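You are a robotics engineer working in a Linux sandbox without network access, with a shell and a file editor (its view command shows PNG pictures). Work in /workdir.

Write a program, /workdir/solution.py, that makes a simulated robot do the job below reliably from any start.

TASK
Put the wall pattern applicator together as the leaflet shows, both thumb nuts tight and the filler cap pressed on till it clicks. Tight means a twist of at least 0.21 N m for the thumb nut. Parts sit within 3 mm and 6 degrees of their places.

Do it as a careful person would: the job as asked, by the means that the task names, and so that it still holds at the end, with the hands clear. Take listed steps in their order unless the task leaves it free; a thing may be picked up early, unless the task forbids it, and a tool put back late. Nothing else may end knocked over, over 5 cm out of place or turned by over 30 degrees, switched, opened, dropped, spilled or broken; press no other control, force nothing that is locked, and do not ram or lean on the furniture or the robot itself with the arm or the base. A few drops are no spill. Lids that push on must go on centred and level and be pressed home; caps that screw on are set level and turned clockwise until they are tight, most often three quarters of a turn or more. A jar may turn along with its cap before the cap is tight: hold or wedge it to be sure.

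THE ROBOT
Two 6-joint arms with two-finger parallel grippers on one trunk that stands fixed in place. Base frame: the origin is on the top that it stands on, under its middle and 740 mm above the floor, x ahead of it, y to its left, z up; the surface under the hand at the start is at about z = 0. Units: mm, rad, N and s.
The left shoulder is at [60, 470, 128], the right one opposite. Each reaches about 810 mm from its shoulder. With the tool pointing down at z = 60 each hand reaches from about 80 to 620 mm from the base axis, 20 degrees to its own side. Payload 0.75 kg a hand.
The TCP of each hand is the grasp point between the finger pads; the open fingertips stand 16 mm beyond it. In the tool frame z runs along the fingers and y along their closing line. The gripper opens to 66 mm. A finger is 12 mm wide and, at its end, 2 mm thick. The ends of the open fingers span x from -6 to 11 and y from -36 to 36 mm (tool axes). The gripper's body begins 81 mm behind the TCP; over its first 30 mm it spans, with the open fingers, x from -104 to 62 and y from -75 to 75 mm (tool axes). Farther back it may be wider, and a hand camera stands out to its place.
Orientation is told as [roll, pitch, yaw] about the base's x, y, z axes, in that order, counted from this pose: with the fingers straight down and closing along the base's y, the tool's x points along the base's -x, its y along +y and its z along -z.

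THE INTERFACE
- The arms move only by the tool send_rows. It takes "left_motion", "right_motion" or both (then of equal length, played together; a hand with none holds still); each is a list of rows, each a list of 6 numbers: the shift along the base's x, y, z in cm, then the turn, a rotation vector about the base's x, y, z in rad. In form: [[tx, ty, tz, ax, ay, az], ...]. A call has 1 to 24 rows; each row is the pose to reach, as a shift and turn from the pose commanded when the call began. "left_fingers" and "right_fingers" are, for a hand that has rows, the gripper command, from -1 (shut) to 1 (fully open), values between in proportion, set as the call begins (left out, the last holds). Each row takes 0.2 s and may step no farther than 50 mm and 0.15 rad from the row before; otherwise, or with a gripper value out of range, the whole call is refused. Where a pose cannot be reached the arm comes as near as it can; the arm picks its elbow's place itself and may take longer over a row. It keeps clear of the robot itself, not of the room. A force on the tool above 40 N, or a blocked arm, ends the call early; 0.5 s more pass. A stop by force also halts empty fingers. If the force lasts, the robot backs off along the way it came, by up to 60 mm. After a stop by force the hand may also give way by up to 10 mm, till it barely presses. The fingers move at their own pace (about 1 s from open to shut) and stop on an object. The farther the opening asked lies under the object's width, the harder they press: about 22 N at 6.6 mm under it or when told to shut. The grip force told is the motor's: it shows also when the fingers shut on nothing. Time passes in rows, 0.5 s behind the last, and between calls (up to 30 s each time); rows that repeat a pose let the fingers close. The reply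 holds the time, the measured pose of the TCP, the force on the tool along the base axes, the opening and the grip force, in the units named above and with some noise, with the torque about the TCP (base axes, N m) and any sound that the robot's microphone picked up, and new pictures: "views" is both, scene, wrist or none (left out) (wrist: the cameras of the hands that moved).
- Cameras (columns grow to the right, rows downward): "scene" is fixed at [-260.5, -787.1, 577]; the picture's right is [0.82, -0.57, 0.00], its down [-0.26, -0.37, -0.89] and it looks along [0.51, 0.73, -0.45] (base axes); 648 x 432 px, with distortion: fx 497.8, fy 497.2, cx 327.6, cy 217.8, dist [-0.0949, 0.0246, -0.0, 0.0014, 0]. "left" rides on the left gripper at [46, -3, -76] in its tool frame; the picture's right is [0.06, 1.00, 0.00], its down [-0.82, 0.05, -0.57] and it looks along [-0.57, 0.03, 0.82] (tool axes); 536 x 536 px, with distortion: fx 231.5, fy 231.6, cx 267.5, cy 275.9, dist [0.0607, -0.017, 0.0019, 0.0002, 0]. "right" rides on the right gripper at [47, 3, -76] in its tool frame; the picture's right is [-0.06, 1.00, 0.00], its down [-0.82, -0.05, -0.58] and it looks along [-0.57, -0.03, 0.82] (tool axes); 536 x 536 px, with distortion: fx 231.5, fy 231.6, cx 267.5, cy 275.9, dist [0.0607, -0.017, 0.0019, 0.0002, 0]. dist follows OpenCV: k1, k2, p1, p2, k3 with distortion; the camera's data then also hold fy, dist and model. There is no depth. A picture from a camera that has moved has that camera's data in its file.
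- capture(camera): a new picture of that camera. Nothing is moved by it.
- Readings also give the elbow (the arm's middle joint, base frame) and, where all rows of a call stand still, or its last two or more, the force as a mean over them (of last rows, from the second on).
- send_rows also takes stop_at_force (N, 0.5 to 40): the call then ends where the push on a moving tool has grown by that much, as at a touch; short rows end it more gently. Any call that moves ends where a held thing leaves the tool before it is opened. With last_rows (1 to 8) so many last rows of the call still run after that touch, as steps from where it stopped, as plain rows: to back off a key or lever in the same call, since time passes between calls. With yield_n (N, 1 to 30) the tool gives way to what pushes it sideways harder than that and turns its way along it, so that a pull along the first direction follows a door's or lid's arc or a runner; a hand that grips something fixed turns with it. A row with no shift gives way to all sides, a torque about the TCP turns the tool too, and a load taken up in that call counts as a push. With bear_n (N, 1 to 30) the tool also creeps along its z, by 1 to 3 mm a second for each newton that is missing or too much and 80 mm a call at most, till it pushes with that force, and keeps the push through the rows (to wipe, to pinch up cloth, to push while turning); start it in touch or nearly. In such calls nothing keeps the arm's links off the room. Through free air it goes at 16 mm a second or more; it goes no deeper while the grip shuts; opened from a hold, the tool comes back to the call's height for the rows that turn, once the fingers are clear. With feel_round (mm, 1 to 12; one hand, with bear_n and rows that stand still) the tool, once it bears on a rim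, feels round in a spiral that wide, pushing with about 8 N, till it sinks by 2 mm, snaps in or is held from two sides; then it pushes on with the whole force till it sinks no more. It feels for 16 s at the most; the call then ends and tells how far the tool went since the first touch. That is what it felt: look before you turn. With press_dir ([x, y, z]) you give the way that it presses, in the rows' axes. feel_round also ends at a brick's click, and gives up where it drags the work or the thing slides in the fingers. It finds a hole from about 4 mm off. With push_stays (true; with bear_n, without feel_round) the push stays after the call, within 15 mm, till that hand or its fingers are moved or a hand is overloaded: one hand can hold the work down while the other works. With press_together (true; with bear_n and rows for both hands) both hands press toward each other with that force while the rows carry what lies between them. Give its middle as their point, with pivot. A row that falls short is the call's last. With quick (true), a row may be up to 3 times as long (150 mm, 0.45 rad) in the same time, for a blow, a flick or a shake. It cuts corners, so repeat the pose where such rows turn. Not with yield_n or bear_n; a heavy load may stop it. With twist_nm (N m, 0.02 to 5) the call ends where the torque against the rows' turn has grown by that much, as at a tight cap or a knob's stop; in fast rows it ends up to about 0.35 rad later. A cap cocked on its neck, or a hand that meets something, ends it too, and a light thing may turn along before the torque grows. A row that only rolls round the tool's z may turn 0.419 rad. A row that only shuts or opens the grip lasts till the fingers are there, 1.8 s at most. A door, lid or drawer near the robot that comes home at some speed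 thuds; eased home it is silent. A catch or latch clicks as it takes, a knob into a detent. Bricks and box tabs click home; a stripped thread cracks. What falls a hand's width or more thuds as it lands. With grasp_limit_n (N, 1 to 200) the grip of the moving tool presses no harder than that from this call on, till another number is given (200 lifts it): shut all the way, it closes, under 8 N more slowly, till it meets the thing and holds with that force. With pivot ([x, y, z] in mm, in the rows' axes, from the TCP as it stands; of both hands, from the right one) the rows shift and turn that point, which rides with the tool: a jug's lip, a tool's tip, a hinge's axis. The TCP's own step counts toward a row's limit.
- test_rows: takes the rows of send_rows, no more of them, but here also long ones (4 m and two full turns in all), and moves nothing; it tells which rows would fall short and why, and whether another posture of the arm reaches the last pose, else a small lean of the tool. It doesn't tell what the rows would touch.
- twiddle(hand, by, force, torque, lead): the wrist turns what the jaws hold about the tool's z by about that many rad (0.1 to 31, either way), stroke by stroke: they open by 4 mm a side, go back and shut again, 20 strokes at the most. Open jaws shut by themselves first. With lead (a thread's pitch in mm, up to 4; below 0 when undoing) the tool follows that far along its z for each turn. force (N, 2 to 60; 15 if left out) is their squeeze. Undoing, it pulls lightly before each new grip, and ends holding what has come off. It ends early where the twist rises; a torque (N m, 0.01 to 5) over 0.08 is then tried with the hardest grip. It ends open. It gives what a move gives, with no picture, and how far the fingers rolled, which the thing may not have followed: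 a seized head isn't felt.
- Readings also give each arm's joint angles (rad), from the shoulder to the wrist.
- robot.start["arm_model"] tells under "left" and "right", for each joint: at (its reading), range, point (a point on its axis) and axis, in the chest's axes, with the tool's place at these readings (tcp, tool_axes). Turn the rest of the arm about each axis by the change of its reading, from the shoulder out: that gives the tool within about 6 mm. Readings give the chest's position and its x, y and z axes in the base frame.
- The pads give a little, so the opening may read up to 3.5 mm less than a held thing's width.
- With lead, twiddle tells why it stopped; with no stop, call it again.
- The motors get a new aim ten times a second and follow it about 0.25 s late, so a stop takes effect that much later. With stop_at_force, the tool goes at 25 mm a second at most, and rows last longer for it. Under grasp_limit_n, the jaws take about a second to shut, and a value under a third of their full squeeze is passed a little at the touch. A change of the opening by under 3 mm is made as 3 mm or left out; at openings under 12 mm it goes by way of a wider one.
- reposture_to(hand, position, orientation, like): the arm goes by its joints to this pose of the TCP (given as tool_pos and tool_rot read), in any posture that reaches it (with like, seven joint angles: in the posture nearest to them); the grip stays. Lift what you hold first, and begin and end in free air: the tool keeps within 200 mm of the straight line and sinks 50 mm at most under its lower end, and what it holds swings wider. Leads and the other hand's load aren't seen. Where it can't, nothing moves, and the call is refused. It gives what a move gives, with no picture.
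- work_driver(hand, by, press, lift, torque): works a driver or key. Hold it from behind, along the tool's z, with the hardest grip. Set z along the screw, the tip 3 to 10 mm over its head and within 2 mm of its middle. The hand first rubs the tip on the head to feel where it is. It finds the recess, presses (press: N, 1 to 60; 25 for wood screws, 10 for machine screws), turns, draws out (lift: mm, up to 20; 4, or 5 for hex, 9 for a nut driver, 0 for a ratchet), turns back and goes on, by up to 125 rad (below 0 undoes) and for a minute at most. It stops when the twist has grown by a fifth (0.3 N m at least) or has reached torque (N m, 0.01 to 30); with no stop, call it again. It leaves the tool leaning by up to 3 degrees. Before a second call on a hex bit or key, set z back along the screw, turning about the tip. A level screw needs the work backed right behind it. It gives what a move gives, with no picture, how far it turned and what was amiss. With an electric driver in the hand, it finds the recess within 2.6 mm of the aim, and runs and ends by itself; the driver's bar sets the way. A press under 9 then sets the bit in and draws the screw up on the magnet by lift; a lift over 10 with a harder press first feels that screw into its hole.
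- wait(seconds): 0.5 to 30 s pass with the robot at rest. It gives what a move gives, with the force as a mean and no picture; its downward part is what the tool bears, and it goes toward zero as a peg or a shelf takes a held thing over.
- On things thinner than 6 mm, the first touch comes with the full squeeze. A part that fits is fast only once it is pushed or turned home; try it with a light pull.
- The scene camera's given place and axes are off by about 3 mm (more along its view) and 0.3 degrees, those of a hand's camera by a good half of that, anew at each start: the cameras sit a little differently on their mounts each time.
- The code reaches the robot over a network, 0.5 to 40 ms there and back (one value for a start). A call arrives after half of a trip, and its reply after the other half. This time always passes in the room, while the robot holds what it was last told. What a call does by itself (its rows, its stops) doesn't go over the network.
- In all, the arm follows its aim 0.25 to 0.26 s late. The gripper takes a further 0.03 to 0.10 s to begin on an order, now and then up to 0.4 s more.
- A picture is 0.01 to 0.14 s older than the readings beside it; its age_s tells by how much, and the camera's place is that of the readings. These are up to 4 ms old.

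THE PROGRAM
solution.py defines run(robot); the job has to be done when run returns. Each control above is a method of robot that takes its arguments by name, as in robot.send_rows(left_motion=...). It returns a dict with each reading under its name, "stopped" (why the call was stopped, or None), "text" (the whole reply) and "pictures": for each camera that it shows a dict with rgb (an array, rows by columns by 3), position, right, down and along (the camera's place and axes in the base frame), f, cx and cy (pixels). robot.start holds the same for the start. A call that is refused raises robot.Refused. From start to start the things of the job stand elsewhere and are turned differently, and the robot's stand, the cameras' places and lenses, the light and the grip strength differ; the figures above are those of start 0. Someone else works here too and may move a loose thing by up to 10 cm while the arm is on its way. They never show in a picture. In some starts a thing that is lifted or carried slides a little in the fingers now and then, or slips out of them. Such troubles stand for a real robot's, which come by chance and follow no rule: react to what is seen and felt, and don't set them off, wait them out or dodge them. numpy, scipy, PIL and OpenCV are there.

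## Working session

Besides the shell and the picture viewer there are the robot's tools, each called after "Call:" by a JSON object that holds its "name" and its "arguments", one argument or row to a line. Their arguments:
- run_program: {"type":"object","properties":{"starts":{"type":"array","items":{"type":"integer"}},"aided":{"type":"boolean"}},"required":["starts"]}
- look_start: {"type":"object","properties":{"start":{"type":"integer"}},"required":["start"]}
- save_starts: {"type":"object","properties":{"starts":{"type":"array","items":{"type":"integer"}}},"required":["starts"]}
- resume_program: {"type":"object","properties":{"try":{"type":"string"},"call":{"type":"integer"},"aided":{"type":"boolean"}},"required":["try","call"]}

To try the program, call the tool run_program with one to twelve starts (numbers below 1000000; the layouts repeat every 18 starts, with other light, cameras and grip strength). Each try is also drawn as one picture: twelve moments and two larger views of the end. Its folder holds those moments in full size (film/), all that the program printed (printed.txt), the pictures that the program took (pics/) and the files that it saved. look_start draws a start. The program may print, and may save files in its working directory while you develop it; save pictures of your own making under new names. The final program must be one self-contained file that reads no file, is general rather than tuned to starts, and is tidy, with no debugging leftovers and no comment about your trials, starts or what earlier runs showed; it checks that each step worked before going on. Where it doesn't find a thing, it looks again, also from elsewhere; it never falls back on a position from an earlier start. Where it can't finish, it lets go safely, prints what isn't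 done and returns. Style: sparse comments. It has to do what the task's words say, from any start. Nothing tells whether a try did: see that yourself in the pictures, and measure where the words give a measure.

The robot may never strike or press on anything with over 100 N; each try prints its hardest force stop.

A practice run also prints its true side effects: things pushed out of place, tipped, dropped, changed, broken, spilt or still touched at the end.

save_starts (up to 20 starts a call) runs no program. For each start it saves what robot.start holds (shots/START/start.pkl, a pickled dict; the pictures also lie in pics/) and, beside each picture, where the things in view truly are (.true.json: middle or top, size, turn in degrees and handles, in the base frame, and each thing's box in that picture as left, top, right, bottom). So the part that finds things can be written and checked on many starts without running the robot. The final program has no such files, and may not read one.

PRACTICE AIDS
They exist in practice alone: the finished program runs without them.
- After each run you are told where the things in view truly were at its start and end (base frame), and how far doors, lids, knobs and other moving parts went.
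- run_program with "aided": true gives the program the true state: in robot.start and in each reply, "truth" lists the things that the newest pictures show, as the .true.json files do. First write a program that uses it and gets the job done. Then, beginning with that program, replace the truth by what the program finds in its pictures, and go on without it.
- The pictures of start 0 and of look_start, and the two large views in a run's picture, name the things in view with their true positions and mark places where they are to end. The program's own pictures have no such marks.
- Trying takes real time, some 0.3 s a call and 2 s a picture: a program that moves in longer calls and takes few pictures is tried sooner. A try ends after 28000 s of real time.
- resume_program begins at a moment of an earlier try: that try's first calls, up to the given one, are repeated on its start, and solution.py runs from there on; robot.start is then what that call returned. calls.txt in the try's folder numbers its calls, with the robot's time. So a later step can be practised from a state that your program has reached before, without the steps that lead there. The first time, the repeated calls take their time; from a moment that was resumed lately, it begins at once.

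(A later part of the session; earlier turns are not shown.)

```bash
cd /workdir && cat p/6_find.py p/5_plan.py
```

```text
# ---------------------------------------------------------------- finding things

CELL = 3


class Overview:
    """The tints that some views show, as seen from straight above."""

    def __init__(self, views, centre=(360, 0), reach=(390, 640)):
        self.views, self.levels = views, {}
        spans = (np.arange(c - r, c + r, CELL) for c, r in zip(centre, reach))
        self.cells = np.stack(np.meshgrid(*spans, indexing="ij"), -1)

    def layer(self, tint, z):
        if z not in self.levels:
            grid = np.dstack([self.cells, np.full(self.cells.shape[:2], z)])
            total, weights = 0, 1e-9
            for view in self.views:
                pixels = view.pixels(grid)
                tints = view.tints_at(pixels)
                weight = view.sample(view.free, pixels) * (300 / norm(grid - view.eye, axis=-1)) ** 4
                weight *= 1 - 0.9 * tints[..., TINTS["green"]]
                total, weights = total + tints * weight[..., None], weights + weight
            self.levels[z] = (total / weights[..., None]).astype(np.float16)
        return self.levels[z][..., TINTS[tint]].astype(np.float32)

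    def covered(self, things, z, margin=0):
        """The cells where the things reach above the level z."""
        mask = np.zeros(self.cells.shape[:2], np.uint8)
        for shape, M in things:
            for corners in shape.bulks:
                corners = apply(M, corners)
                if corners[:, 2].max() > z:
                    cells = np.round((corners[:, :2] - self.cells[0, 0]) / CELL).astype(np.int32)
                    cv2.fillConvexPoly(mask, cv2.convexHull(cells[:, ::-1].copy()), 1)
        return cv2.dilate(mask, np.ones((2 * margin + 1,) * 2)) > 0

    def peaks(self, patch, lift, count, things):
        """Poses where the tint stands out in the patch's outline, off the things, with how well it does."""
        z = patch.level + lift
        layer, bare = self.layer(patch.tint, z), self.layer("bare", z)
        span = np.arange(-(patch.length // 2 // CELL) - 4, patch.length // 2 // CELL + 5) * CELL
        x, y = np.meshgrid(span, span, indexing="ij")
        yaws = np.arange(0, 180, 3) * DEG if patch.length > patch.width else [0]
        merits = []
        for a in yaws:
            along, across = x * math.cos(a) + y * math.sin(a), y * math.cos(a) - x * math.sin(a)
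            out = np.maximum(abs(along) - patch.length / 2, abs(across) - patch.width / 2)
            out = out if len(yaws) > 1 else np.hypot(x, y) - patch.width / 2
            inner, ring = out < -1, (out > 3) & (out < 10)
            merits.append(cv2.filter2D(layer, -1, inner / inner.sum() - ring / ring.sum())
                          * cv2.filter2D(0.5 + 0.5 * bare, -1, ring / ring.sum()))
        merit, yaw = np.max(merits, 0) * ~self.covered(things, lift + 9), np.argmax(merits, 0)
        tops = np.argwhere((merit >= cv2.dilate(merit, np.ones((9, 9)))) & (merit > 0.05))
        tops = sorted(map(tuple, tops), key=lambda top: -merit[top])[:count]
        return [(merit[top], shift(*self.cells[top], lift) @ turn(yaws[yaw[top]] * Z)) for top in tops]

    def clutter(self, things):
        """Whatever else stands on the table, as clouds of points."""
        clouds = []
        for z, top in (5, 8), (14, 18), (35, 38), (50, 60):
            mask = ((self.layer("bare", z) < 0.25) & ~self.covered(things, 0, 3 + z // 3)).astype(np.uint8)
            mask = cv2.morphologyEx(mask, cv2.MORPH_OPEN, np.ones((3, 3)))
            inside = cv2.erode(mask, np.ones((3, 3)))
            inside[::4, ::4] = 0
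            clouds += [(*cell, top) for cell in self.cells[mask > inside]]
        clouds, shapes = np.array(clouds, float).reshape(-1, 3), []
        for tile in np.unique(clouds[:, :2] // 150, axis=0):
            shapes.append(Shape(1))
            shapes[-1].cloud = clouds[(clouds[:, :2] // 150 == tile).all(1)]
        return shapes


def evidence(found):
    """How strongly a fit speaks for its pose; parts mostly stand upright."""
    return (found.score - 0.4) * math.sqrt(found.count) * (1.15 if found.pose[2, 2] > 0.95 else 1)


def nearest(shape, M, views, blinds):
    """The few views that show the shape best."""
    middle, outline = apply(M, shape.middle), apply(M, shape.cloud[::7])

    def worth(view):
        return (view.shows(outline) & ~hidden(blinds, view.eye, outline, 0)).mean() ** 3 / norm(view.eye - middle)

    return [view for view in sorted(views, key=worth)[-3:] if worth(view) > 1e-4]


def recognise(kind, guesses, views, blinds):
    """The guess that fits best in the nearest views, and how well; the views need not quite agree."""
    views = nearest(kind.shape, guesses[0], views, blinds)
    if not views:
        return 0, guesses[0]
    upright = [M for M in guesses if M[2, 2] > 0.95]
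    trials = [[fit(kind.shape, search(kind.shape, [M], [view], 3, 1)[0], [view], [2, 2, 0.3, 0.01, 0.01, 0.08],
                   (2, 1.5), blinds, shift(*apply(M, kind.shape.middle))) for view in views]
              for some in (upright, [M for M in guesses if M[2, 2] <= 0.95])
              for M in search(kind.shape, some, views, 15 if kind.long else 9, 1.5, 2, slack=2)]
    fits = max(trials, key=lambda fits: sum(map(evidence, fits)))
    return np.mean([found.score * found.count / (found.count + 5) for found in fits]), fits[-1].pose


def candidates(kind, count, overview, lifts, things, blinds):
    """Poses in which the overview may show things of that kind, each with its merit."""
    found = []
    for lift in lifts:
        for merit, M in overview.peaks(kind.patch, lift, 3 * count + 3, things):
            score, pose = recognise(kind, [M @ stance for stance in kind.stances], overview.views, blinds)
            found.append((score * min(1, 0.4 + 2 * merit) + 0.25 * merit - 0.05 * (lift not in kind.lifts), pose))
    return found


def tumbled(kind, middle):
    """Poses of a small part turned every way about its middle."""
    turns = Rotation.random(500 if kind.twins is ROUND else 1200, 1).as_rotvec()
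    return [shift(*middle) @ turn(v) @ shift(*-kind.shape.middle) for v in turns]


def askew(kind, overview, things, blinds):
    """Poses, each with its merit, in which the overview may show a small part lying anyhow on top of the things."""
    shape, found = kind.shape, []
    peaks = [peak for lift in range(0, 91, 9) for peak in overview.peaks(kind.patch, lift, 3, things)]
    for _, M in sorted(peaks, key=lambda peak: -peak[0])[:18]:
        if views := [view for view in nearest(shape, M, overview.views, blinds) if norm(view.eye - M[:3, 3]) < 340]:
            guesses = search(shape, tumbled(kind, M[:3, 3] + 9 * Z), views, 12, 1.5, 6, slack=1)
            best = max((fit(shape, guess, views, [4, 4, 4, 0.2, 0.2, 0.2], (5, 3, 2, 1.5), blinds)
                        for guess in guesses), key=evidence)
            found.append((best.score * best.count / (best.count + 15), best.pose))
    return found


def measure(part, views, blinds):
    """The part's pose from close by, whichever way it lies."""
    kind, shape, middle = part.kind, part.shape, part.middle
    x, y, _ = (part.pose @ inv(kind.lengthwise))[:3, 0]
    foot = shift(*middle[:2], apply(part.pose, shape.cloud)[:, 2].min()) @ turn(math.atan2(y, x) * Z)
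    swings = (-0.03, 0, 0.03) if kind.long else (-0.12, 0, 0.12)
    near = [shift(*middle + z * Z) @ turn(a * Z) @ shift(*-middle) @ part.pose for a in swings for z in range(-8, 9, 4)]
    far = [shift(z=z) @ foot @ stance for stance in kind.stances for z in (-3, 3, -foot[2, 3])[:2 + (foot[2, 3] > 6)]]

    def fitted(M, tilts=(0.005, 0.005), reaches=(4, 3, 2, 1.5)):
        return fit(shape, M, views, [4, 4, 4, *tilts, 0.2], reaches, blinds, placed(foot, apply(M, shape.middle)))

    guesses = search(shape, near, views, 14, 1) + search(shape, far, views, 14, 1, 4)
    best = max(map(fitted, guesses), key=evidence)
    pivot = placed(foot, apply(best.pose, shape.middle))
    roll = 0.005 if kind is BAR and np.abs(best.pose[2, 1:3]).min() < 0.2 else 0.2
    tips = [0 * X, roll * X, -roll * X, *(s * (0.05 if kind.long else 0.2) * Y for s in (-1, 1))]
    tipped = [pivot @ turn(tip) @ inv(pivot) @ best.pose for tip in tips]
    if foot[2, 3] > 30 and not kind.long:
        tipped += search(shape, tumbled(kind, pivot[:3, 3]), views, 8, 1, 8, slack=1)
    if best.score < 0.6 and not kind.long:
        anyhow = [shift(*middle[:2], 1) @ kind.grounded(M) for M in tumbled(kind, middle)]
        tipped += search(shape, anyhow, views, 14, 1.5, 12)
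    tipped = max((fitted(M, (roll, 0.2), (7, 5, 3, 2, 1.5)) for M in tipped), key=evidence)
    if evidence(tipped) > (1.5 if kind is WIPER else 1.12) * evidence(best) + 0.5 * (not kind.long):
        best = tipped

    def explained(found):
        sunk = min(0, apply(found.pose, shape.cloud)[:, 2].min())
        return ((found.score - (0.15 if kind is NUT else 0.4)) * found.count - sunk ** 2 / 8
                + 2 * found.pose[:3, 2] @ part.pose[:3, 2])

    # end for end, a small part has much the same outline; the edges within it decide
    ends = [best.pose @ shift(z=2 * shape.middle[2] + z) @ turn(math.pi * X) for z in (0, 6, -6) if not kind.long]
    ends = [found for found in (fitted(M, (0.02, 0.02)) for M in ends) if found.score > 0.45]
    return max([best, *ends], key=explained)


# ---------------------------------------------------------------- parts and ways to hold them

Hold = namedtuple("Hold", "pose width cost")
Patch = namedtuple("Patch", "tint length width level")
HALVES = [np.eye(4), turn(math.pi * Z)]
ROUND = [turn(a * DEG * Z) for a in range(0, 360, 30)]
UPRIGHT = (-54, -47, *range(-40, 41, 10), 47, 54)
AROUND, DIAMETERS = [side + tilt for side in (-90, 0, 90, 180) for tilt in UPRIGHT], range(0, 180, 15)


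def holds(centre, width, spins, reach, tilts=UPRIGHT, leans=(0,), ahead=2.0, cost=0.0):
    """Tool poses in a part's axes; the fingertips pass the centre by reach."""
    return [Hold(shift(*centre) @ turn(lean * DEG * Y) @ turn((spin + flip) * DEG * Z) @ DOWN @ turn(tilt * DEG * Y)
                 @ shift(-ahead, 0, reach - 16.6), width, cost)
            for lean in leans for spin in spins for flip in (0, 180) for tilt in tilts]


class Kind:
    """A sort of thing: how it looks from above, how it can lie, how it is held to go in and otherwise."""

    def __init__(self, name, shape, patch, turns=((0, 0, 0),), propped=(), lifts=(0,), twins=HALVES, grips=(),
                 others=(), askew=0, entry=0, loose=1):
        self.name, self.shape, self.patch, self.lifts, self.twins = name, shape, patch, lifts, twins
        self.grips, self.holds = list(grips), [*grips, *others]
        self.entry, self.loose = entry, loose  # it enters its seat so far and is let go so far above it
        self.long = patch.length > patch.width
        extent = np.ptp(shape.cloud, axis=0)
        self.lengthwise = turn((extent[1] > 2 * extent[0]) * math.pi / 2 * Z)
        self.rests, self.propped = [self.settled(angles) for angles in turns], [self.settled(a) for a in propped]
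        tips = [(0, 0, 0)] + [s * askew * DEG * axis for axis in (X, Y) for s in (-1, 1) if askew]
        self.landings = [(rest, self.grounded(turn(tip) @ rest))  # set down askew, it falls into its rest
                         for rest, angles in zip(self.rests, turns) if sum(angles) % 90 == 0 for tip in tips]

    def settled(self, angles):
        return self.grounded(turn(np.multiply(angles, DEG)) @ self.lengthwise)

    def grounded(self, M):
        """The pose with that orientation that touches the table at the origin."""
        return shift(*-apply(M, self.shape.middle)[:2], -apply(M, self.shape.cloud)[:, 2].min()) @ M

    @cached_property
    def stances(self):
        """The poses to try at a patch of its tint."""
        poses, yaws = [], (-2, 0, 2, 178, 180, 182) if self.long else range(0, 360, 10)
        for rest, yaw in itertools.product(self.rests + self.propped, yaws):
            M = turn(yaw * DEG * Z) @ rest
            if all(apart(M @ twin, other)[1] > 0.01 for twin in self.twins for other in poses):
                poses.append(M)
        return poses


def roller(name, tint, radius, end):
    return Kind(name, roller_shape(radius, end), Patch(tint, 149, 48, 35), propped=[(0, 7, 0), (0, 14, 0)],
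                lifts=(15, 0), entry=14, loose=2, grips=holds((0, 0, 0), 50, [90], 3, leans=(-27, -20, 0, 20, 27)))


BLOCK = Kind("bearing block", block_shape(), Patch("pale", 20, 20, 14),
             [(0, 0, 0), (90, 0, 0), (0, 90, 0), (180, 0, 0)], askew=20, entry=12, loose=3,
             grips=holds((0, 0, 13), 14, [0], 3),
             others=holds((0, 0, 10), 14, [0], 3, AROUND, cost=1) + holds((0, 0, 12), 20, [90], 2, AROUND, cost=1.5))
SPONGE, PATTERN, SCOOP = ROLLERS = [roller("sponge roller", "yellow", 25.15, 73.8),
                                    roller("pattern roller", "red", 25.15, 74.4),
                                    roller("scoop roller", "blue", 25.6, 73.6)]
WIPER = Kind("wiper", wiper_shape(), Patch("pale", 212, 33, 5), [(0, 0, 0), (82, 0, 0), (180, 0, 0)], entry=15.5,
             grips=[hold for y in (0, -25, 25) for hold in holds((0, y, 39), 12, [90], 5, cost=abs(y) / 40)],
             others=[hold for y in (-35, 0, 35) for s in (-1, 1) for a, reach in ((0, 2.7), (20, 1.1), (35, 0))
                     for hold in holds((-1.5 * s, y, 22.5), 45.5, [90], reach, {a, -a}, [86 * s], 3.5, 1 + a / 20)])
BAR = Kind("keeper bar", bar_shape(), Patch("pale", 136, 20, 10), [(0, 0, 0), (90, 0, 0)], [(25, 0, 0)], (0, 8),
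           askew=52, entry=20, grips=holds((0, 0, 7), 20, [0], 5) + holds((0, 0, 7), 20, [0], 2, cost=1.5),
           others=[hold._replace(pose=shift(z=5) @ turn(s * 90 * DEG * X) @ hold.pose)
                   for s in (-1, 1) for hold in holds((0, 0, 5), 10, [0], 3, cost=1)]
           + [hold for x in (-44, 44) for hold in holds((x, 0, 7), 20, [0], 5, (-30, 0, 30), cost=2)])
NUT = Kind("thumb nut", nut_shape(), Patch("yellow", 28, 28, 14), [(0, 0, 0), (40, 0, 0), (90, 0, 0), (180, 0, 0)],
           askew=20, twins=ROUND, entry=10, grips=holds((0, 0, 10), 28, DIAMETERS, 6, [0], ahead=0),
           others=holds((0, 0, 10), 28, DIAMETERS, 5) + holds((0, 0, 9), 28, DIAMETERS, 2, AROUND, cost=1.5))
CAP = Kind("filler cap", cap_shape(), Patch("orange", 28, 28, 14), [(0, 0, 0), (90, 0, 0), (180, 0, 0)],
           askew=20, twins=ROUND, entry=8, loose=2, grips=holds((0, 0, 10), 28, DIAMETERS, 5),
           others=holds((0, 0, 8), 28, DIAMETERS, 2, AROUND, cost=1.5))
STAND, FULL_STAND = (Kind("wiper stand", stand_shape(full), Patch("wood", 236, 28, 14)) for full in (False, True))


class Part:
    def __init__(self, kind, pose=None):
        self.kind, self.shape, self.pose = kind, kind.shape, pose
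        self.last = None  # where it was found at first, or last held
        self.known, self.seated, self.fast = pose is not None, False, False

    @property
    def middle(self):
        return apply(self.pose, self.shape.middle)

    def meets(self, other):
        points = apply(inv(other.pose) @ self.pose, np.r_[self.shape.cloud, [self.shape.middle]])
        return norm(self.middle - other.middle) < 14 or clearance(other.shape.solids, points) < -4.5

    def could_rest(self, work):
        """Whether the table or the work bears it, or it is wedged there, and it is not sunk into anything."""
        def gaps(things, points):
            return np.array([clearance(shape.solids, apply(inv(M), points)) for shape, M in things])

        cloud, (x, y, _) = apply(self.pose, self.shape.cloud), self.middle
        bottom = cloud[:, 2].min()
        underside = cloud if self.kind.long else np.array([(x, y, bottom)])
        borne = bottom < max(self.kind.lifts) + 9 or gaps(work, underside - 9 * Z).min() < 1.5
        near = gaps(ROBOT[:1] + work, cloud)
        return (borne or (abs(near) < 2.5).sum() > 1) and -30 < x < 750 and near.min() > -8


def surroundings():
    """The leaflet that leans beyond the frame's handle, and the jig, in the frame's axes."""
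    shape = Shape(1)
    for k in range(9):
        shape.box((215 + 22 * k, 22, 0), (237 + 22 * k, 458, 30 * k + 35), grain=20)
    shape.box((-101, -135, 0), (153, 135, 6), grain=8)
    for x, s in itertools.product((-101, 112), (-1, 1)):
        shape.box((x, s * 94, 0), (x + 41, s * 135, 22), grain=4)
    return shape


def trunk(margin):
    """The robot's trunk, a mast that leans backwards."""
    shape = Shape(1)
    shape.barrel((0, 0, 0), 52 + margin, 40 + margin)
    for z in range(0, 440, 40):
        shape.barrel((min(0, 0.37 * (95 - z)), 0, z), 29 + margin, 40)
    return shape


def body():
    """The robot's trunk and the feet of its arms."""
    shape = trunk(0)
    for side, (radius, height) in itertools.product(SIDE, ((105, 25), (78, 87), (63, 170))):
        shape.barrel((*shoulder(side)[:2], 0), radius, height)
    return shape


def guard():
    """The space round its trunk and its arms' feet that the robot keeps its hands out of."""
    shape = trunk(6)
    for side, (z, radius, height) in itertools.product(SIDE, ((0, 109, 25), (30, 119, 57))):
        shape.barrel((*shoulder(side)[:2], z), radius, height)
    return shape


def hand():
    shape = Shape(1)
    for box in *PALM, ((-16, -45, -25), (17, 45, 17)), ((-27, -55, -75), (25, 55, -25)):
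        shape.box(*box, grain=12)
    return shape


SURROUNDINGS, GUARD, OTHER_HAND = surroundings(), guard(), hand()
ROBOT = [(body(), np.eye(4)), (GUARD, np.eye(4))]
FINGER_POINTS = np.array([FINGER[a] + t * (FINGER[b] - FINGER[a]) for t in np.linspace(0, 1, 9)
                          for a, b in ((0, 1), (2, 3), (2, 4), (3, 5), (0, 6), (1, 7))])


def room(tool, opening, things, table=0.0):
    """The hand's least distance from the things and from a table at that level."""
    fingers = FINGER_POINTS + opening / 2 * Y
    points = apply(tool, np.r_[fingers, fingers * [1, -1, 1], PALM_CORNERS])
    least = points[:, 2].min() - table
    solids, wrist = finger_solids(opening) + PALM_SOLIDS, apply(tool, -100 * Z)
    for shape, M in things:
        if norm(apply(M, shape.middle) - wrist) < shape.radius + 175:
            cloud = apply(inv(tool) @ M, shape.cloud)
            cloud = cloud[(np.abs(cloud[:, :2]) < 125).all(1) & (cloud[:, 2] < 36)]
            if len(cloud):
                least = min(least, clearance(solids, cloud), clearance(shape.solids, apply(inv(M), points)))
    return least


def passable(tool, opening, things, table, least):
    return all(room(shift(*up * way_out(tool)) @ tool, opening, things, table) > least for up in (0, 12, 30))


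def table_under(part, pose):
    """The lowest level that the fingers may come to at this part; they may brush the table beside a long one."""
    return min(0, apply(pose, part.shape.cloud)[:, 2].min()) - 3 * part.kind.long


def workable(tool):
    return tool[2, 2] < -0.55 and abs(tool[2, 1]) < 0.65


def strain(arm, tool):
    """How awkward it is for the arm to work at this pose; None where it cannot."""
    low = arm.solve(tool, -0.04)
    if low is None or not sound(arm.side, low) or arm.solve(shift(z=30) @ tool, -0.02) is None:
        return None
    margin = np.minimum(low - LOW, HIGH - low)
    gap = room(forward(arm.side, low), 36, ROBOT[1:], -np.inf) if norm(tool[:2, 3]) < 135 else np.inf
    return ((0.12 / (margin + 0.05)).clip(0.25).sum() - 1.5 + (low[5] / 2.5) ** 2 + 6 * max(0, 1.2 - low[2]) ** 2
            + 3.5 * (1 + tool[2, 2]) + 0.25 * max(0, 12 - gap))
```

```bash
cd /workdir && cat p/7_job.py; cat rp.py
```

```text
# ---------------------------------------------------------------- the job

STEPS = [*((BLOCK, shift(x, s * RAIL, 44)) for s in (1, -1) for x in (52, 0, -52)),
         (SPONGE, shift(0, 0, 60.5)), (PATTERN, shift(-52, 0, 60.5)), (SCOOP, shift(52, 0, 60.5)),
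         (WIPER, shift(SLOT, 0, 40.5)),
         *((BAR, shift(0, s * RAIL, 70)) for s in (1, -1)),
         *((NUT, shift(STUD, s * RAIL, 80)) for s in (1, -1)),
         (CAP, shift(*NECK, TOP))]
SURVEY = [(-15, 260, 0), (35, 200, 0), (85, 240, 0), (88, 410, 0), (60, 400, 0), (52, 480, 25), (30, 480, 25),
          (25, 400, 0), (5, 440, 25)]
FRAME_VIEWS = [(330, 10, 0, 0), (250, 15, -18, -50), (240, 0, 10, -100), (260, 35, 0, -20),
               (250, 15, 18, 50), (240, 0, -10, 100), (240, 20, 0, 150)]
SEARCH_VIEWS = [(320, 0, 0, 0), (280, 10, -15, -70), (280, 10, 15, 70),
                (270, 20, 0, 20), (250, 0, -20, -120), (250, 0, 20, 120)]
SIDE_VIEWS = [(280, 25, 35, 45), (280, 40, 25, 60), (320, 30, 30, 45), (360, 30, 25, 45)]
Move = namedtuple("Move", "cost arm hold end")


def rest_pose(arm):
    return around_shoulder(arm, -25, 210, 300)


def misfits(kind):
    """Poses, in its seat's axes, of a wiper that is off lengthwise: one end lies on the frame, the other hangs."""
    ways = [(off, 4.3) for off in (1, 4.5, 8)] + list(itertools.product((11, 16), (5, 9, 13)))
    return [shift(0, s * RAIL, kind.entry) @ turn(s * pitch * DEG * X) @ shift(y=s * (off - RAIL))
            for s in (-1, 1) for off, pitch in ways if kind is WIPER]


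class Job:
    def __init__(self, robot):
        self.arms = [Arm(robot, side) for side in SIDE]
        self.parts = [Part(kind) for kind, _ in STEPS] + [Part(STAND)]
        self.frame, self.clutter, self.goal = None, [], (None, None)
        self.decoys = {}  # for each tint, where other things have it
        self.letdowns = []  # where a kind of part seemed to be and was not
        self.snags = []  # the arms' goals when something went wrong
        self.daring = 0  # by how many mm the hand may now come closer to other things

    def known(self, *but):
        return [part for part in self.parts if part.known and part not in but]

    def holder(self, part):
        """The thing that the part may stand in."""
        return self.parts[-1] if part.kind is WIPER else None

    def work(self, *but):
        parts = [(part.shape, part.pose) for part in self.known(*but)]
        return [(FRAME, self.frame), (SURROUNDINGS, self.frame), *parts]

    def things(self, *but):
        return ROBOT + self.work(*but) + [(shape, np.eye(4)) for shape in self.clutter]

    def blinds(self, *but):
        """The solids that may hide something: the frame and the known parts, but for those named."""
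        things = [(part.shape, part.pose) for part in self.known(*but)] + [(FRAME, self.frame)] * (FRAME not in but)
        return [solid for shape, M in things for solid in moved(shape.solids, M)]

    # ---- getting to know the place

    def survey(self, arm):
        views = []
        for azimuth, radius, tilt in SURVEY:
            arm.swing(arm.solve(around_shoulder(arm, azimuth, radius, 300, tilt)), opening=66)
            views.append(arm.look())
        arm.swing(arm.solve(rest_pose(arm)))
        return views

    def prepare(self):
        for arm in self.arms:
            for radius in 350, 420, 280:
                if arm.q[2] < 0.9:
                    arm.reposture(arm.solve(around_shoulder(arm, arm.q[0] / DEG, radius, 280)))
            arm.swing(arm.solve(rest_pose(arm)), opening=66)
        survey, closer = [], []
        for arm in self.arms:
            survey += self.survey(arm)
            find_mount(arm, survey[-len(SURVEY):])
        for view in survey:
            view.update()
        rough = frame_outline(survey)
        if rough is None:
            raise Trouble("the frame is not to be seen")
        guesses = [rough @ turn(k * math.pi / 2 * Z) @ shift(-26) for k in range(4)]
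        for arm in self.arms:
            for distance, tilt, lean, spin in FRAME_VIEWS:
                q = viewpoint(arm, rough[:3, 3] + TOP * Z, distance, tilt, lean, spin)
                if q is not None:
                    arm.swing(q)
                    closer.append(arm.look())
                    seen = sight_frame(closer[-1], guesses, len(arm.sightings) < 3)
                    if seen is not None:
                        self.frame = calibrate(self.arms, seen if self.frame is None else self.frame)
                        guesses = [self.frame]
            arm.swing(arm.solve(rest_pose(arm)))
            arm.parked = True
            if len(arm.sightings) < 3:
                raise Trouble("the frame is not recognised")
        for view in survey:
            view.update()
            if view.shows(apply(self.frame, FRAME.points)).mean() > 0.5:
                sight_frame(view, guesses, False)
        self.frame = calibrate(self.arms, self.frame)
        for view in survey + closer:
            view.update()
        self.take_stock(Overview(survey + closer))

    def take_stock(self, overview):
        for kind in SPONGE, PATTERN, SCOOP, STAND, WIPER, BAR, CAP, NUT, BLOCK:
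            parts = [part for part in self.parts if part.kind is kind]
            self.assign(parts, self.proposals(parts, overview, kind.lifts), 0.62)
        self.clutter = overview.clutter(self.things())
        elsewhere = ~overview.covered(self.work(), 0, 3)
        self.decoys = {tint: overview.cells[(overview.layer(tint, 14) > 0.4) & elsewhere] for tint in TINTS}

    def proposals(self, parts, overview, lifts, berths=()):
        """Poses, each with its merit, in which the overview may show these parts of one kind."""
        kind, stand = parts[0].kind, self.holder(parts[0])
        blinds = self.blinds(*(part for part in self.parts if not part.seated))
        found = candidates(kind, len(parts), overview, lifts, self.things(), blinds)
        if kind is STAND:
            full = candidates(FULL_STAND, 1, overview, lifts, self.things(), blinds)
            found += [(merit + 0.25, pose) for merit, pose in full]
        if stand and stand.known and (parts[0].last is None or apart(parts[0].last, stand.pose)[0] < 150):
            berths = [*berths, stand.pose @ shift(z=5.5) @ kind.rests[0]]
            blinds += moved(stand.shape.solids, stand.pose)
        berthed = [recognise(kind, [M], overview.views, blinds) for M in berths]
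        return found + [(score + 0.15, pose) for score, pose in berthed]

    def assign(self, missing, found, least):
        """Gives the missing parts the likeliest poses that no known part explains."""
        for merit, pose in sorted(found, key=lambda pair: -pair[0]):
            if missing and merit > least:
                part = missing[0]
                if not any(map(Part(part.kind, pose).meets, self.known(self.holder(part)))):
                    part.pose, part.known, missing = pose, True, missing[1:]
                    part.last = pose if part.last is None else part.last
                    trace_log("found", part.kind.name, merit, part.middle, pose[2, :3], truth_near(part.middle))
                    for shape in self.clutter:
                        shape.cloud = shape.cloud[norm(shape.cloud - part.middle, axis=1) > part.shape.radius + 12]

    def spot(self, part, overview, least):
        """Picks out a lost part, in a pose in which it could lie and where nothing like it was before."""
        kind, work = part.kind, self.work(self.holder(part))
        seats = [self.frame @ seat @ M for other, seat in STEPS for M in (np.eye(4), *misfits(kind))
                 if other is kind and part.last is not None and apart(self.frame @ seat, part.last)[0] < 100]

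        def rated(merit, pose):
            trial = Part(kind, pose)
            borne = trial.could_rest(work) or any(apart(seat, pose)[0] < 8 for seat in seats)
            decoy = norm(self.decoys[kind.patch.tint] - trial.middle[:2], axis=1).min(initial=np.inf) < 8
            letdowns = sum(other is kind and apart(M, pose)[0] < 20 for other, M in self.letdowns)
            return merit - 0.35 * (not borne) - 0.2 * decoy - 0.1 * letdowns, pose

        found = [rated(*pair) for pair in self.proposals([part], overview, {*kind.lifts, 10, 24, 45, 60, 80}, seats)]
        self.assign([part], found, 0.82)
        if not part.known and not kind.long:
            above = Overview(overview.views, apply(self.frame, (26, 0, 0))[:2], (160, 160))
            found += [rated(*pair) for pair in askew(kind, above, self.things(), self.blinds()) if pair[0] > 0.6]
        if not part.known:
            self.assign([part], found, least)

    def seek(self, part):
        """Looks for a part round where it last was, then all over the table."""
        views = []
        if part.last is not None:
            point = part.last[:3, 3] * [1, 1, 0]
            arm = min(self.arms, key=lambda arm: norm(point - shoulder(arm.side)))
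            for angles in np.roll(SEARCH_VIEWS, 3 * (len(self.snags) // 2), 0):
                q = viewpoint(arm, point, *angles)
                if len(views) < 3 and q is not None and room(arm.tool(q), 66, self.things()) > 20:
                    with suppress(Trouble):
                        self.travel(arm, arm.tool(q), opening=66)
                        views.append(arm.look())
            if views:
                self.spot(part, Overview(views, point[:2], (240, 240)), 0.68)
        if not part.known:
            for arm in self.arms:
                self.park(arm)
            views += [view for arm in self.arms for view in self.survey(arm)]
            self.spot(part, Overview(views), 0.55 - 0.03 * self.daring)
        if not part.known:
            raise Trouble("it is nowhere to be seen")

    # ---- moving about

    def aloft(self, arm, tool, height):
        """Poses within reach above this one, with hand and load at that height; the nearest first."""
        points = [*finger_corners(arm.width), PALM_CORNERS]
        if arm.load:
            points.append(apply(arm.held, arm.load.shape.cloud))
        M = shift(z=max(0, height - apply(tool, np.concatenate(points))[:, 2].min())) @ tool
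        azimuth = heading(arm, tool[:3, 3])
        shifts = [shift(*turn((azimuth + a * DEG) * Z)[:3, 0] * back) for back in (10, 20, 35, 60, 90, 130)
                  for a in (180, 0, 120, -120)]
        return itertools.islice((S @ M for S in (np.eye(4), *shifts) if arm.reaches(S @ M, 0.05)), 8)

    def gap(self, arm, tool, things):
        """How far the hand and its load stay from the things, up to 15 mm."""
        least = min(15, room(tool, arm.width, things))
        if arm.load:
            points = apply(tool @ arm.held, arm.load.shape.cloud[::5])
            least = min(least, *(clearance(shape.solids, apply(inv(M), points))
                                 for shape, M in things if shape is not GUARD))
        return least

    def route(self, arm, goal):
        """Joint vectors that lead straight to a near goal, or else up, across and down to it."""
        things = self.things(arm.load) + [(OTHER_HAND, other.tool()) for other in self.arms if other is not arm]
        start, dice = arm.tool(), np.random.default_rng(len(self.snags))

        def clear(path, *ends):
            least = min(self.gap(arm, M, things) for M in ends)
            return all(self.gap(arm, arm.tool(q), things) > min(least, 0.7 * least) - 0.5 - self.daring for q in path)

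        def straight(a, b):
            try:
                path = arm.straight(a, b)
            except Trouble:
                return None
            return path if clear(arm.straight(a, b, 12), a, b) else None

        distance, angle = apart(start, goal)
        if distance < 110 and angle < 0.6 and not arm.load and (direct := straight(start, goal)):
            return direct
        for height in 108, 150, 210, 280:
            rise = next((path for up in self.aloft(arm, start, height) if (path := straight(start, up))), None)
            over = next((over for over in self.aloft(arm, goal, height) if straight(over, goal)), None)
            if rise is None or over is None:
                continue
            first, last = rise[-1], arm.solve(over, 0.07)
            vias = first + dice.random((40, 6)) * (last - first)
            vias[:, :3] += dice.normal([0, -0.2, 0.1], 0.2, (40, 3))
            vias = sorted((via for via in vias.clip(LOW, HIGH) if ordinary(arm.side, via)),
                          key=lambda via: norm(via - first) + norm(via - last))
            for via in None, *vias:
                across = arm.arc(first, last) if via is None else arm.arc(first, via)[:-2] + arm.arc(via, last)
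                lowest = min(arm.tool(q)[2, 3] for q in across)
                if lowest > min(arm.tool(first)[2, 3], over[2, 3]) - 20 and clear(across, arm.tool(first), over):
                    return rise[:-2] + across[:-1] + arm.straight(over, goal)
        raise Trouble("there is no clear way")

    def park(self, arm):
        if not arm.parked:
            arm.follow(self.route(arm, rest_pose(arm)))
            arm.parked = True

    def travel(self, arm, goal, **options):
        for other in self.arms:
            if other is not arm and not other.load:
                self.park(other)
        path = self.route(arm, goal)
        arm.parked = False
        arm.follow(path, **options)

    # ---- planning

    def effort(self, arm, tool):
        """The arm's strain at this pose, and more where something like it went wrong before."""
        cost = strain(arm, tool)
        near = [M for other, M in self.snags if other is arm and cost is not None and apart(tool, M)[0] < 40]
        return cost and cost + sum(1.0 * (apart(tool, M)[1] < 0.15) + 0.6 * (abs(tool[:3, 1] @ M[:3, 1]) > 0.95)
                                   for M in near)

    def moves(self, choice, ends):
        """Every way of either arm to use one of these holds at one of these poses, easiest first."""
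        tools = [(hold, end, end @ hold.pose) for hold in choice for end in ends]
        found = [Move(cost + hold.cost, arm, hold, end) for hold, end, tool in tools if workable(tool)
                 for arm in self.arms if (cost := self.effort(arm, tool)) is not None]
        return sorted(found, key=lambda move: move.cost)

    def roomy(self, part, move, seated=False):
        tool, things = move.end @ move.hold.pose, self.things(part)
        if seated:
            return passable(shift(z=part.kind.loose) @ tool, move.hold.width + 3, things, 0, 0.5)
        return passable(tool, move.hold.width + 8, things, table_under(part, move.end), 1 - self.daring)

    def takes(self, part):
        """The moves that could pick the part up; an arm that is already there keeps its way."""
        found = []
        for move in self.moves(part.kind.holds, [part.pose]):
            distance, angle = apart(move.arm.tool(), part.pose @ move.hold.pose)
            found.append(move._replace(cost=move.cost + min(0.5, distance / 1000 + angle)))
        return sorted(found, key=lambda move: move.cost)

    def straight_in(self, part, takes, puts, limit):
        """The easiest move that both picks the part up and seats it, or None."""
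        take = {(move.arm, id(move.hold)): move for move in takes}
        pairs = [(take[put.arm, id(put.hold)], put) for put in puts if (put.arm, id(put.hold)) in take]
        blocked = set()
        for first, put in sorted(pairs, key=lambda pair: pair[0].cost + pair[1].cost):
            if first.cost + put.cost - put.hold.cost < limit and id(put.hold) not in blocked:
                if not self.roomy(part, first):
                    blocked.add(id(put.hold))
                elif self.roomy(part, put, True):
                    return put
        return None

    def some(self, part, moves, count, seated=False):
        return list(itertools.islice((move for move in moves if self.roomy(part, move, seated)), count))

    def places(self, part, rest):
        """Places and turns for the part, lying so, on free table well within both arms' reach."""
        doubtful = [(kind.shape, M) for kind, M in self.letdowns]
        cloud = np.concatenate([apply(M, shape.cloud) for shape, M in self.things(part) + doubtful])
        taken, outline = KDTree(cloud[cloud[:, 2] < 120, :2]), apply(rest, part.shape.cloud[::3])
        grid, spots, found = itertools.product(range(80, 460, 20), range(-340, 341, 20)), [], []
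        for spot in sorted(grid, key=lambda spot: math.dist(spot, (190, 0))):
            if len(spots) < 16 and math.hypot(*spot) > 145 and all(math.dist(spot, other) > 35 for other in spots):
                turned = (shift(*spot) @ turn(yaw * DEG * Z) for yaw in range(0, 360, 30))
                free = [M for M in turned if taken.query(apply(M, outline)[:, :2])[0].min() > 20]
                spots += [spot] * bool(free)
                found += free
        return found

    def relay(self, part, takes, puts):
        """The move to a free place from which the part is easier to seat, turning it upright on the way."""
        def usable(hold, M):
            tool = M @ hold.pose
            return workable(tool) and room(tool, hold.width + 8, [], table_under(part, M)) > 1

        def landed(move):
            return min((landing @ twin for twin in part.kind.twins), key=lambda M: round((M @ move.hold.pose)[2, 2], 3))

        for rest, landing in part.kind.landings:
            level = rest[2, 2]
            if level < part.pose[2, 2] - 0.5:
                break
            firsts = self.some(part, (move for move in takes if usable(move.hold, landed(move))), 10)
            if not firsts:
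                continue
            firsts = [move._replace(end=landed(move)) for move in firsts]
            seconds = [move._replace(end=rest) for move in self.some(part, puts, 6, True)] if level > 0.5 else [
                Move(hold.cost, arm, hold, rest) for hold in part.kind.holds if usable(hold, rest)
                and any(usable(hold, M) for other, M in part.kind.landings if other[2, 2] > level + 0.5)
                for arm in self.arms][:12]
            options = []
            for place in self.places(part, rest):
                both = [[move._replace(cost=move.cost + cost, end=place @ move.end) for move in moves
                         if (cost := self.effort(move.arm, place @ move.end @ move.hold.pose)) is not None]
                        for moves in (firsts, seconds)]
                if all(both):
                    options.append([min(moves, key=lambda move: move.cost) for moves in both])
            for pair in sorted(options, key=lambda pair: pair[0].cost + pair[1].cost):
                if all(self.roomy(part, move) and room(move.end @ move.hold.pose, 66, ROBOT, -np.inf) > 25
                       for move in pair):
                    return pair[0]
        return None

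    def meeting(self, part, takes, puts):
        """The moves of the two arms that pass the wiper from one to the other."""
        takes, puts, options = self.some(part, takes, 8), self.some(part, puts, None, True), []
        pairs = [(take.cost + put.cost - min(gap, 45) / 15, take, put) for take in takes for put in puts
                 if take.arm is not put.arm
                 and (gap := room(take.hold.pose, 66, [(OTHER_HAND, put.hold.pose)], -np.inf)) > 20]
        for x, y, yaw, roll in itertools.product((220, 300), (-100, 0, 100), range(0, 360, 20), (-45, 45)):
            pose, known = shift(x, y, 190) @ turn(yaw * DEG * Z) @ turn(roll * DEG * Y), {}
            for cost, *pair in pairs:
                for move in pair:
                    if id(move) not in known:
                        known[id(move)] = self.effort(move.arm, pose @ move.hold.pose)
                costs = [known[id(move)] for move in pair]
                if None not in costs:
                    options.append((cost + sum(costs) + 2 * max(costs), pose, *pair))
        for _, pose, take, put in sorted(options, key=lambda option: option[0]):
            if all(room(pose @ move.hold.pose @ shift(z=-back), 66, self.things(part)) > 30
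                   for move in (take, put) for back in (0, 90)):
                return take._replace(end=pose), put
        return None, None

    def plan(self, part, puts, relays):
        """The next move with the part, and the move that seats it if that can follow without setting it down."""
        takes = self.takes(part)
        easy = [move for move in takes if relays or move.cost - move.hold.cost < 3]
        move = put = self.straight_in(part, easy, puts, 5.5)
        if move is None and part.kind is not WIPER and relays < 5:
            move = self.relay(part, takes, puts)
        if move is None:
            move = put = self.straight_in(part, takes, puts, 12)
        if move is None and part.kind is WIPER:
            return self.meeting(part, takes, puts)
        return move, put

    def overlook(self, part):
        """An arm and a pose of its tool from which to have a closer look at the part."""
        tools = [(arm, placed(outward(heading(arm, part.middle), tilt * DEG), part.middle + 15 * Z))
                 for arm in self.arms for tilt in (-30, 0, 25, 50)]
        tools = [(cost + 3 * (room(tool, 66, ROBOT, -np.inf) < 5), arm, tool) for arm, tool in tools
                 if (cost := self.effort(arm, tool)) is not None]
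        if not tools:
            self.doubt(part)
            raise Trouble("it is out of reach")
        return min(tools, key=lambda option: option[0])[1:]
from rl import *
import src,time,os
exec(open('dev0.py').read(),src.__dict__)
from src import *
class Replay:
    """replays a log; motion calls are matched loosely: jump to the reading before the next capture"""
    Refused=KeyError
    def __init__(s,calls): s.calls=calls[:1];s.all=calls;s.start=calls[0][2];s.n=0
    def nextcap(s): return next((n for n in range(s.n+1,len(s.all)) if s.all[n][0]=='capture'),len(s.all))
    def send_rows(s,**kw):
        side='left' if 'left_motion' in kw else 'right';n=s.nextcap()
        return [c for c in s.all[:n] if c[0]!='capture'][-1][2]
    def capture(s,**kw):
        s.n=s.nextcap();s.calls=s.all[:s.n+1];assert s.all[s.n][1]==kw;return s.all[s.n][2]
def views_at(job,calls,ns):
    A={a.side:a for a in job.arms};V=[]
    for n in ns:
        a=A[calls[n][1]['camera']];a.read([c for c in calls[:n] if c[0]!='capture'][-1][2]);V.append(View(a,calls[n][2]['pictures'][a.side]))
    return V
def job_at(run,step):
    calls,(LOG,S)=load(run);r=Replay(calls);r.start=calls[S[step]['call']][2];return restore(r,S[step]),calls,LOG
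```

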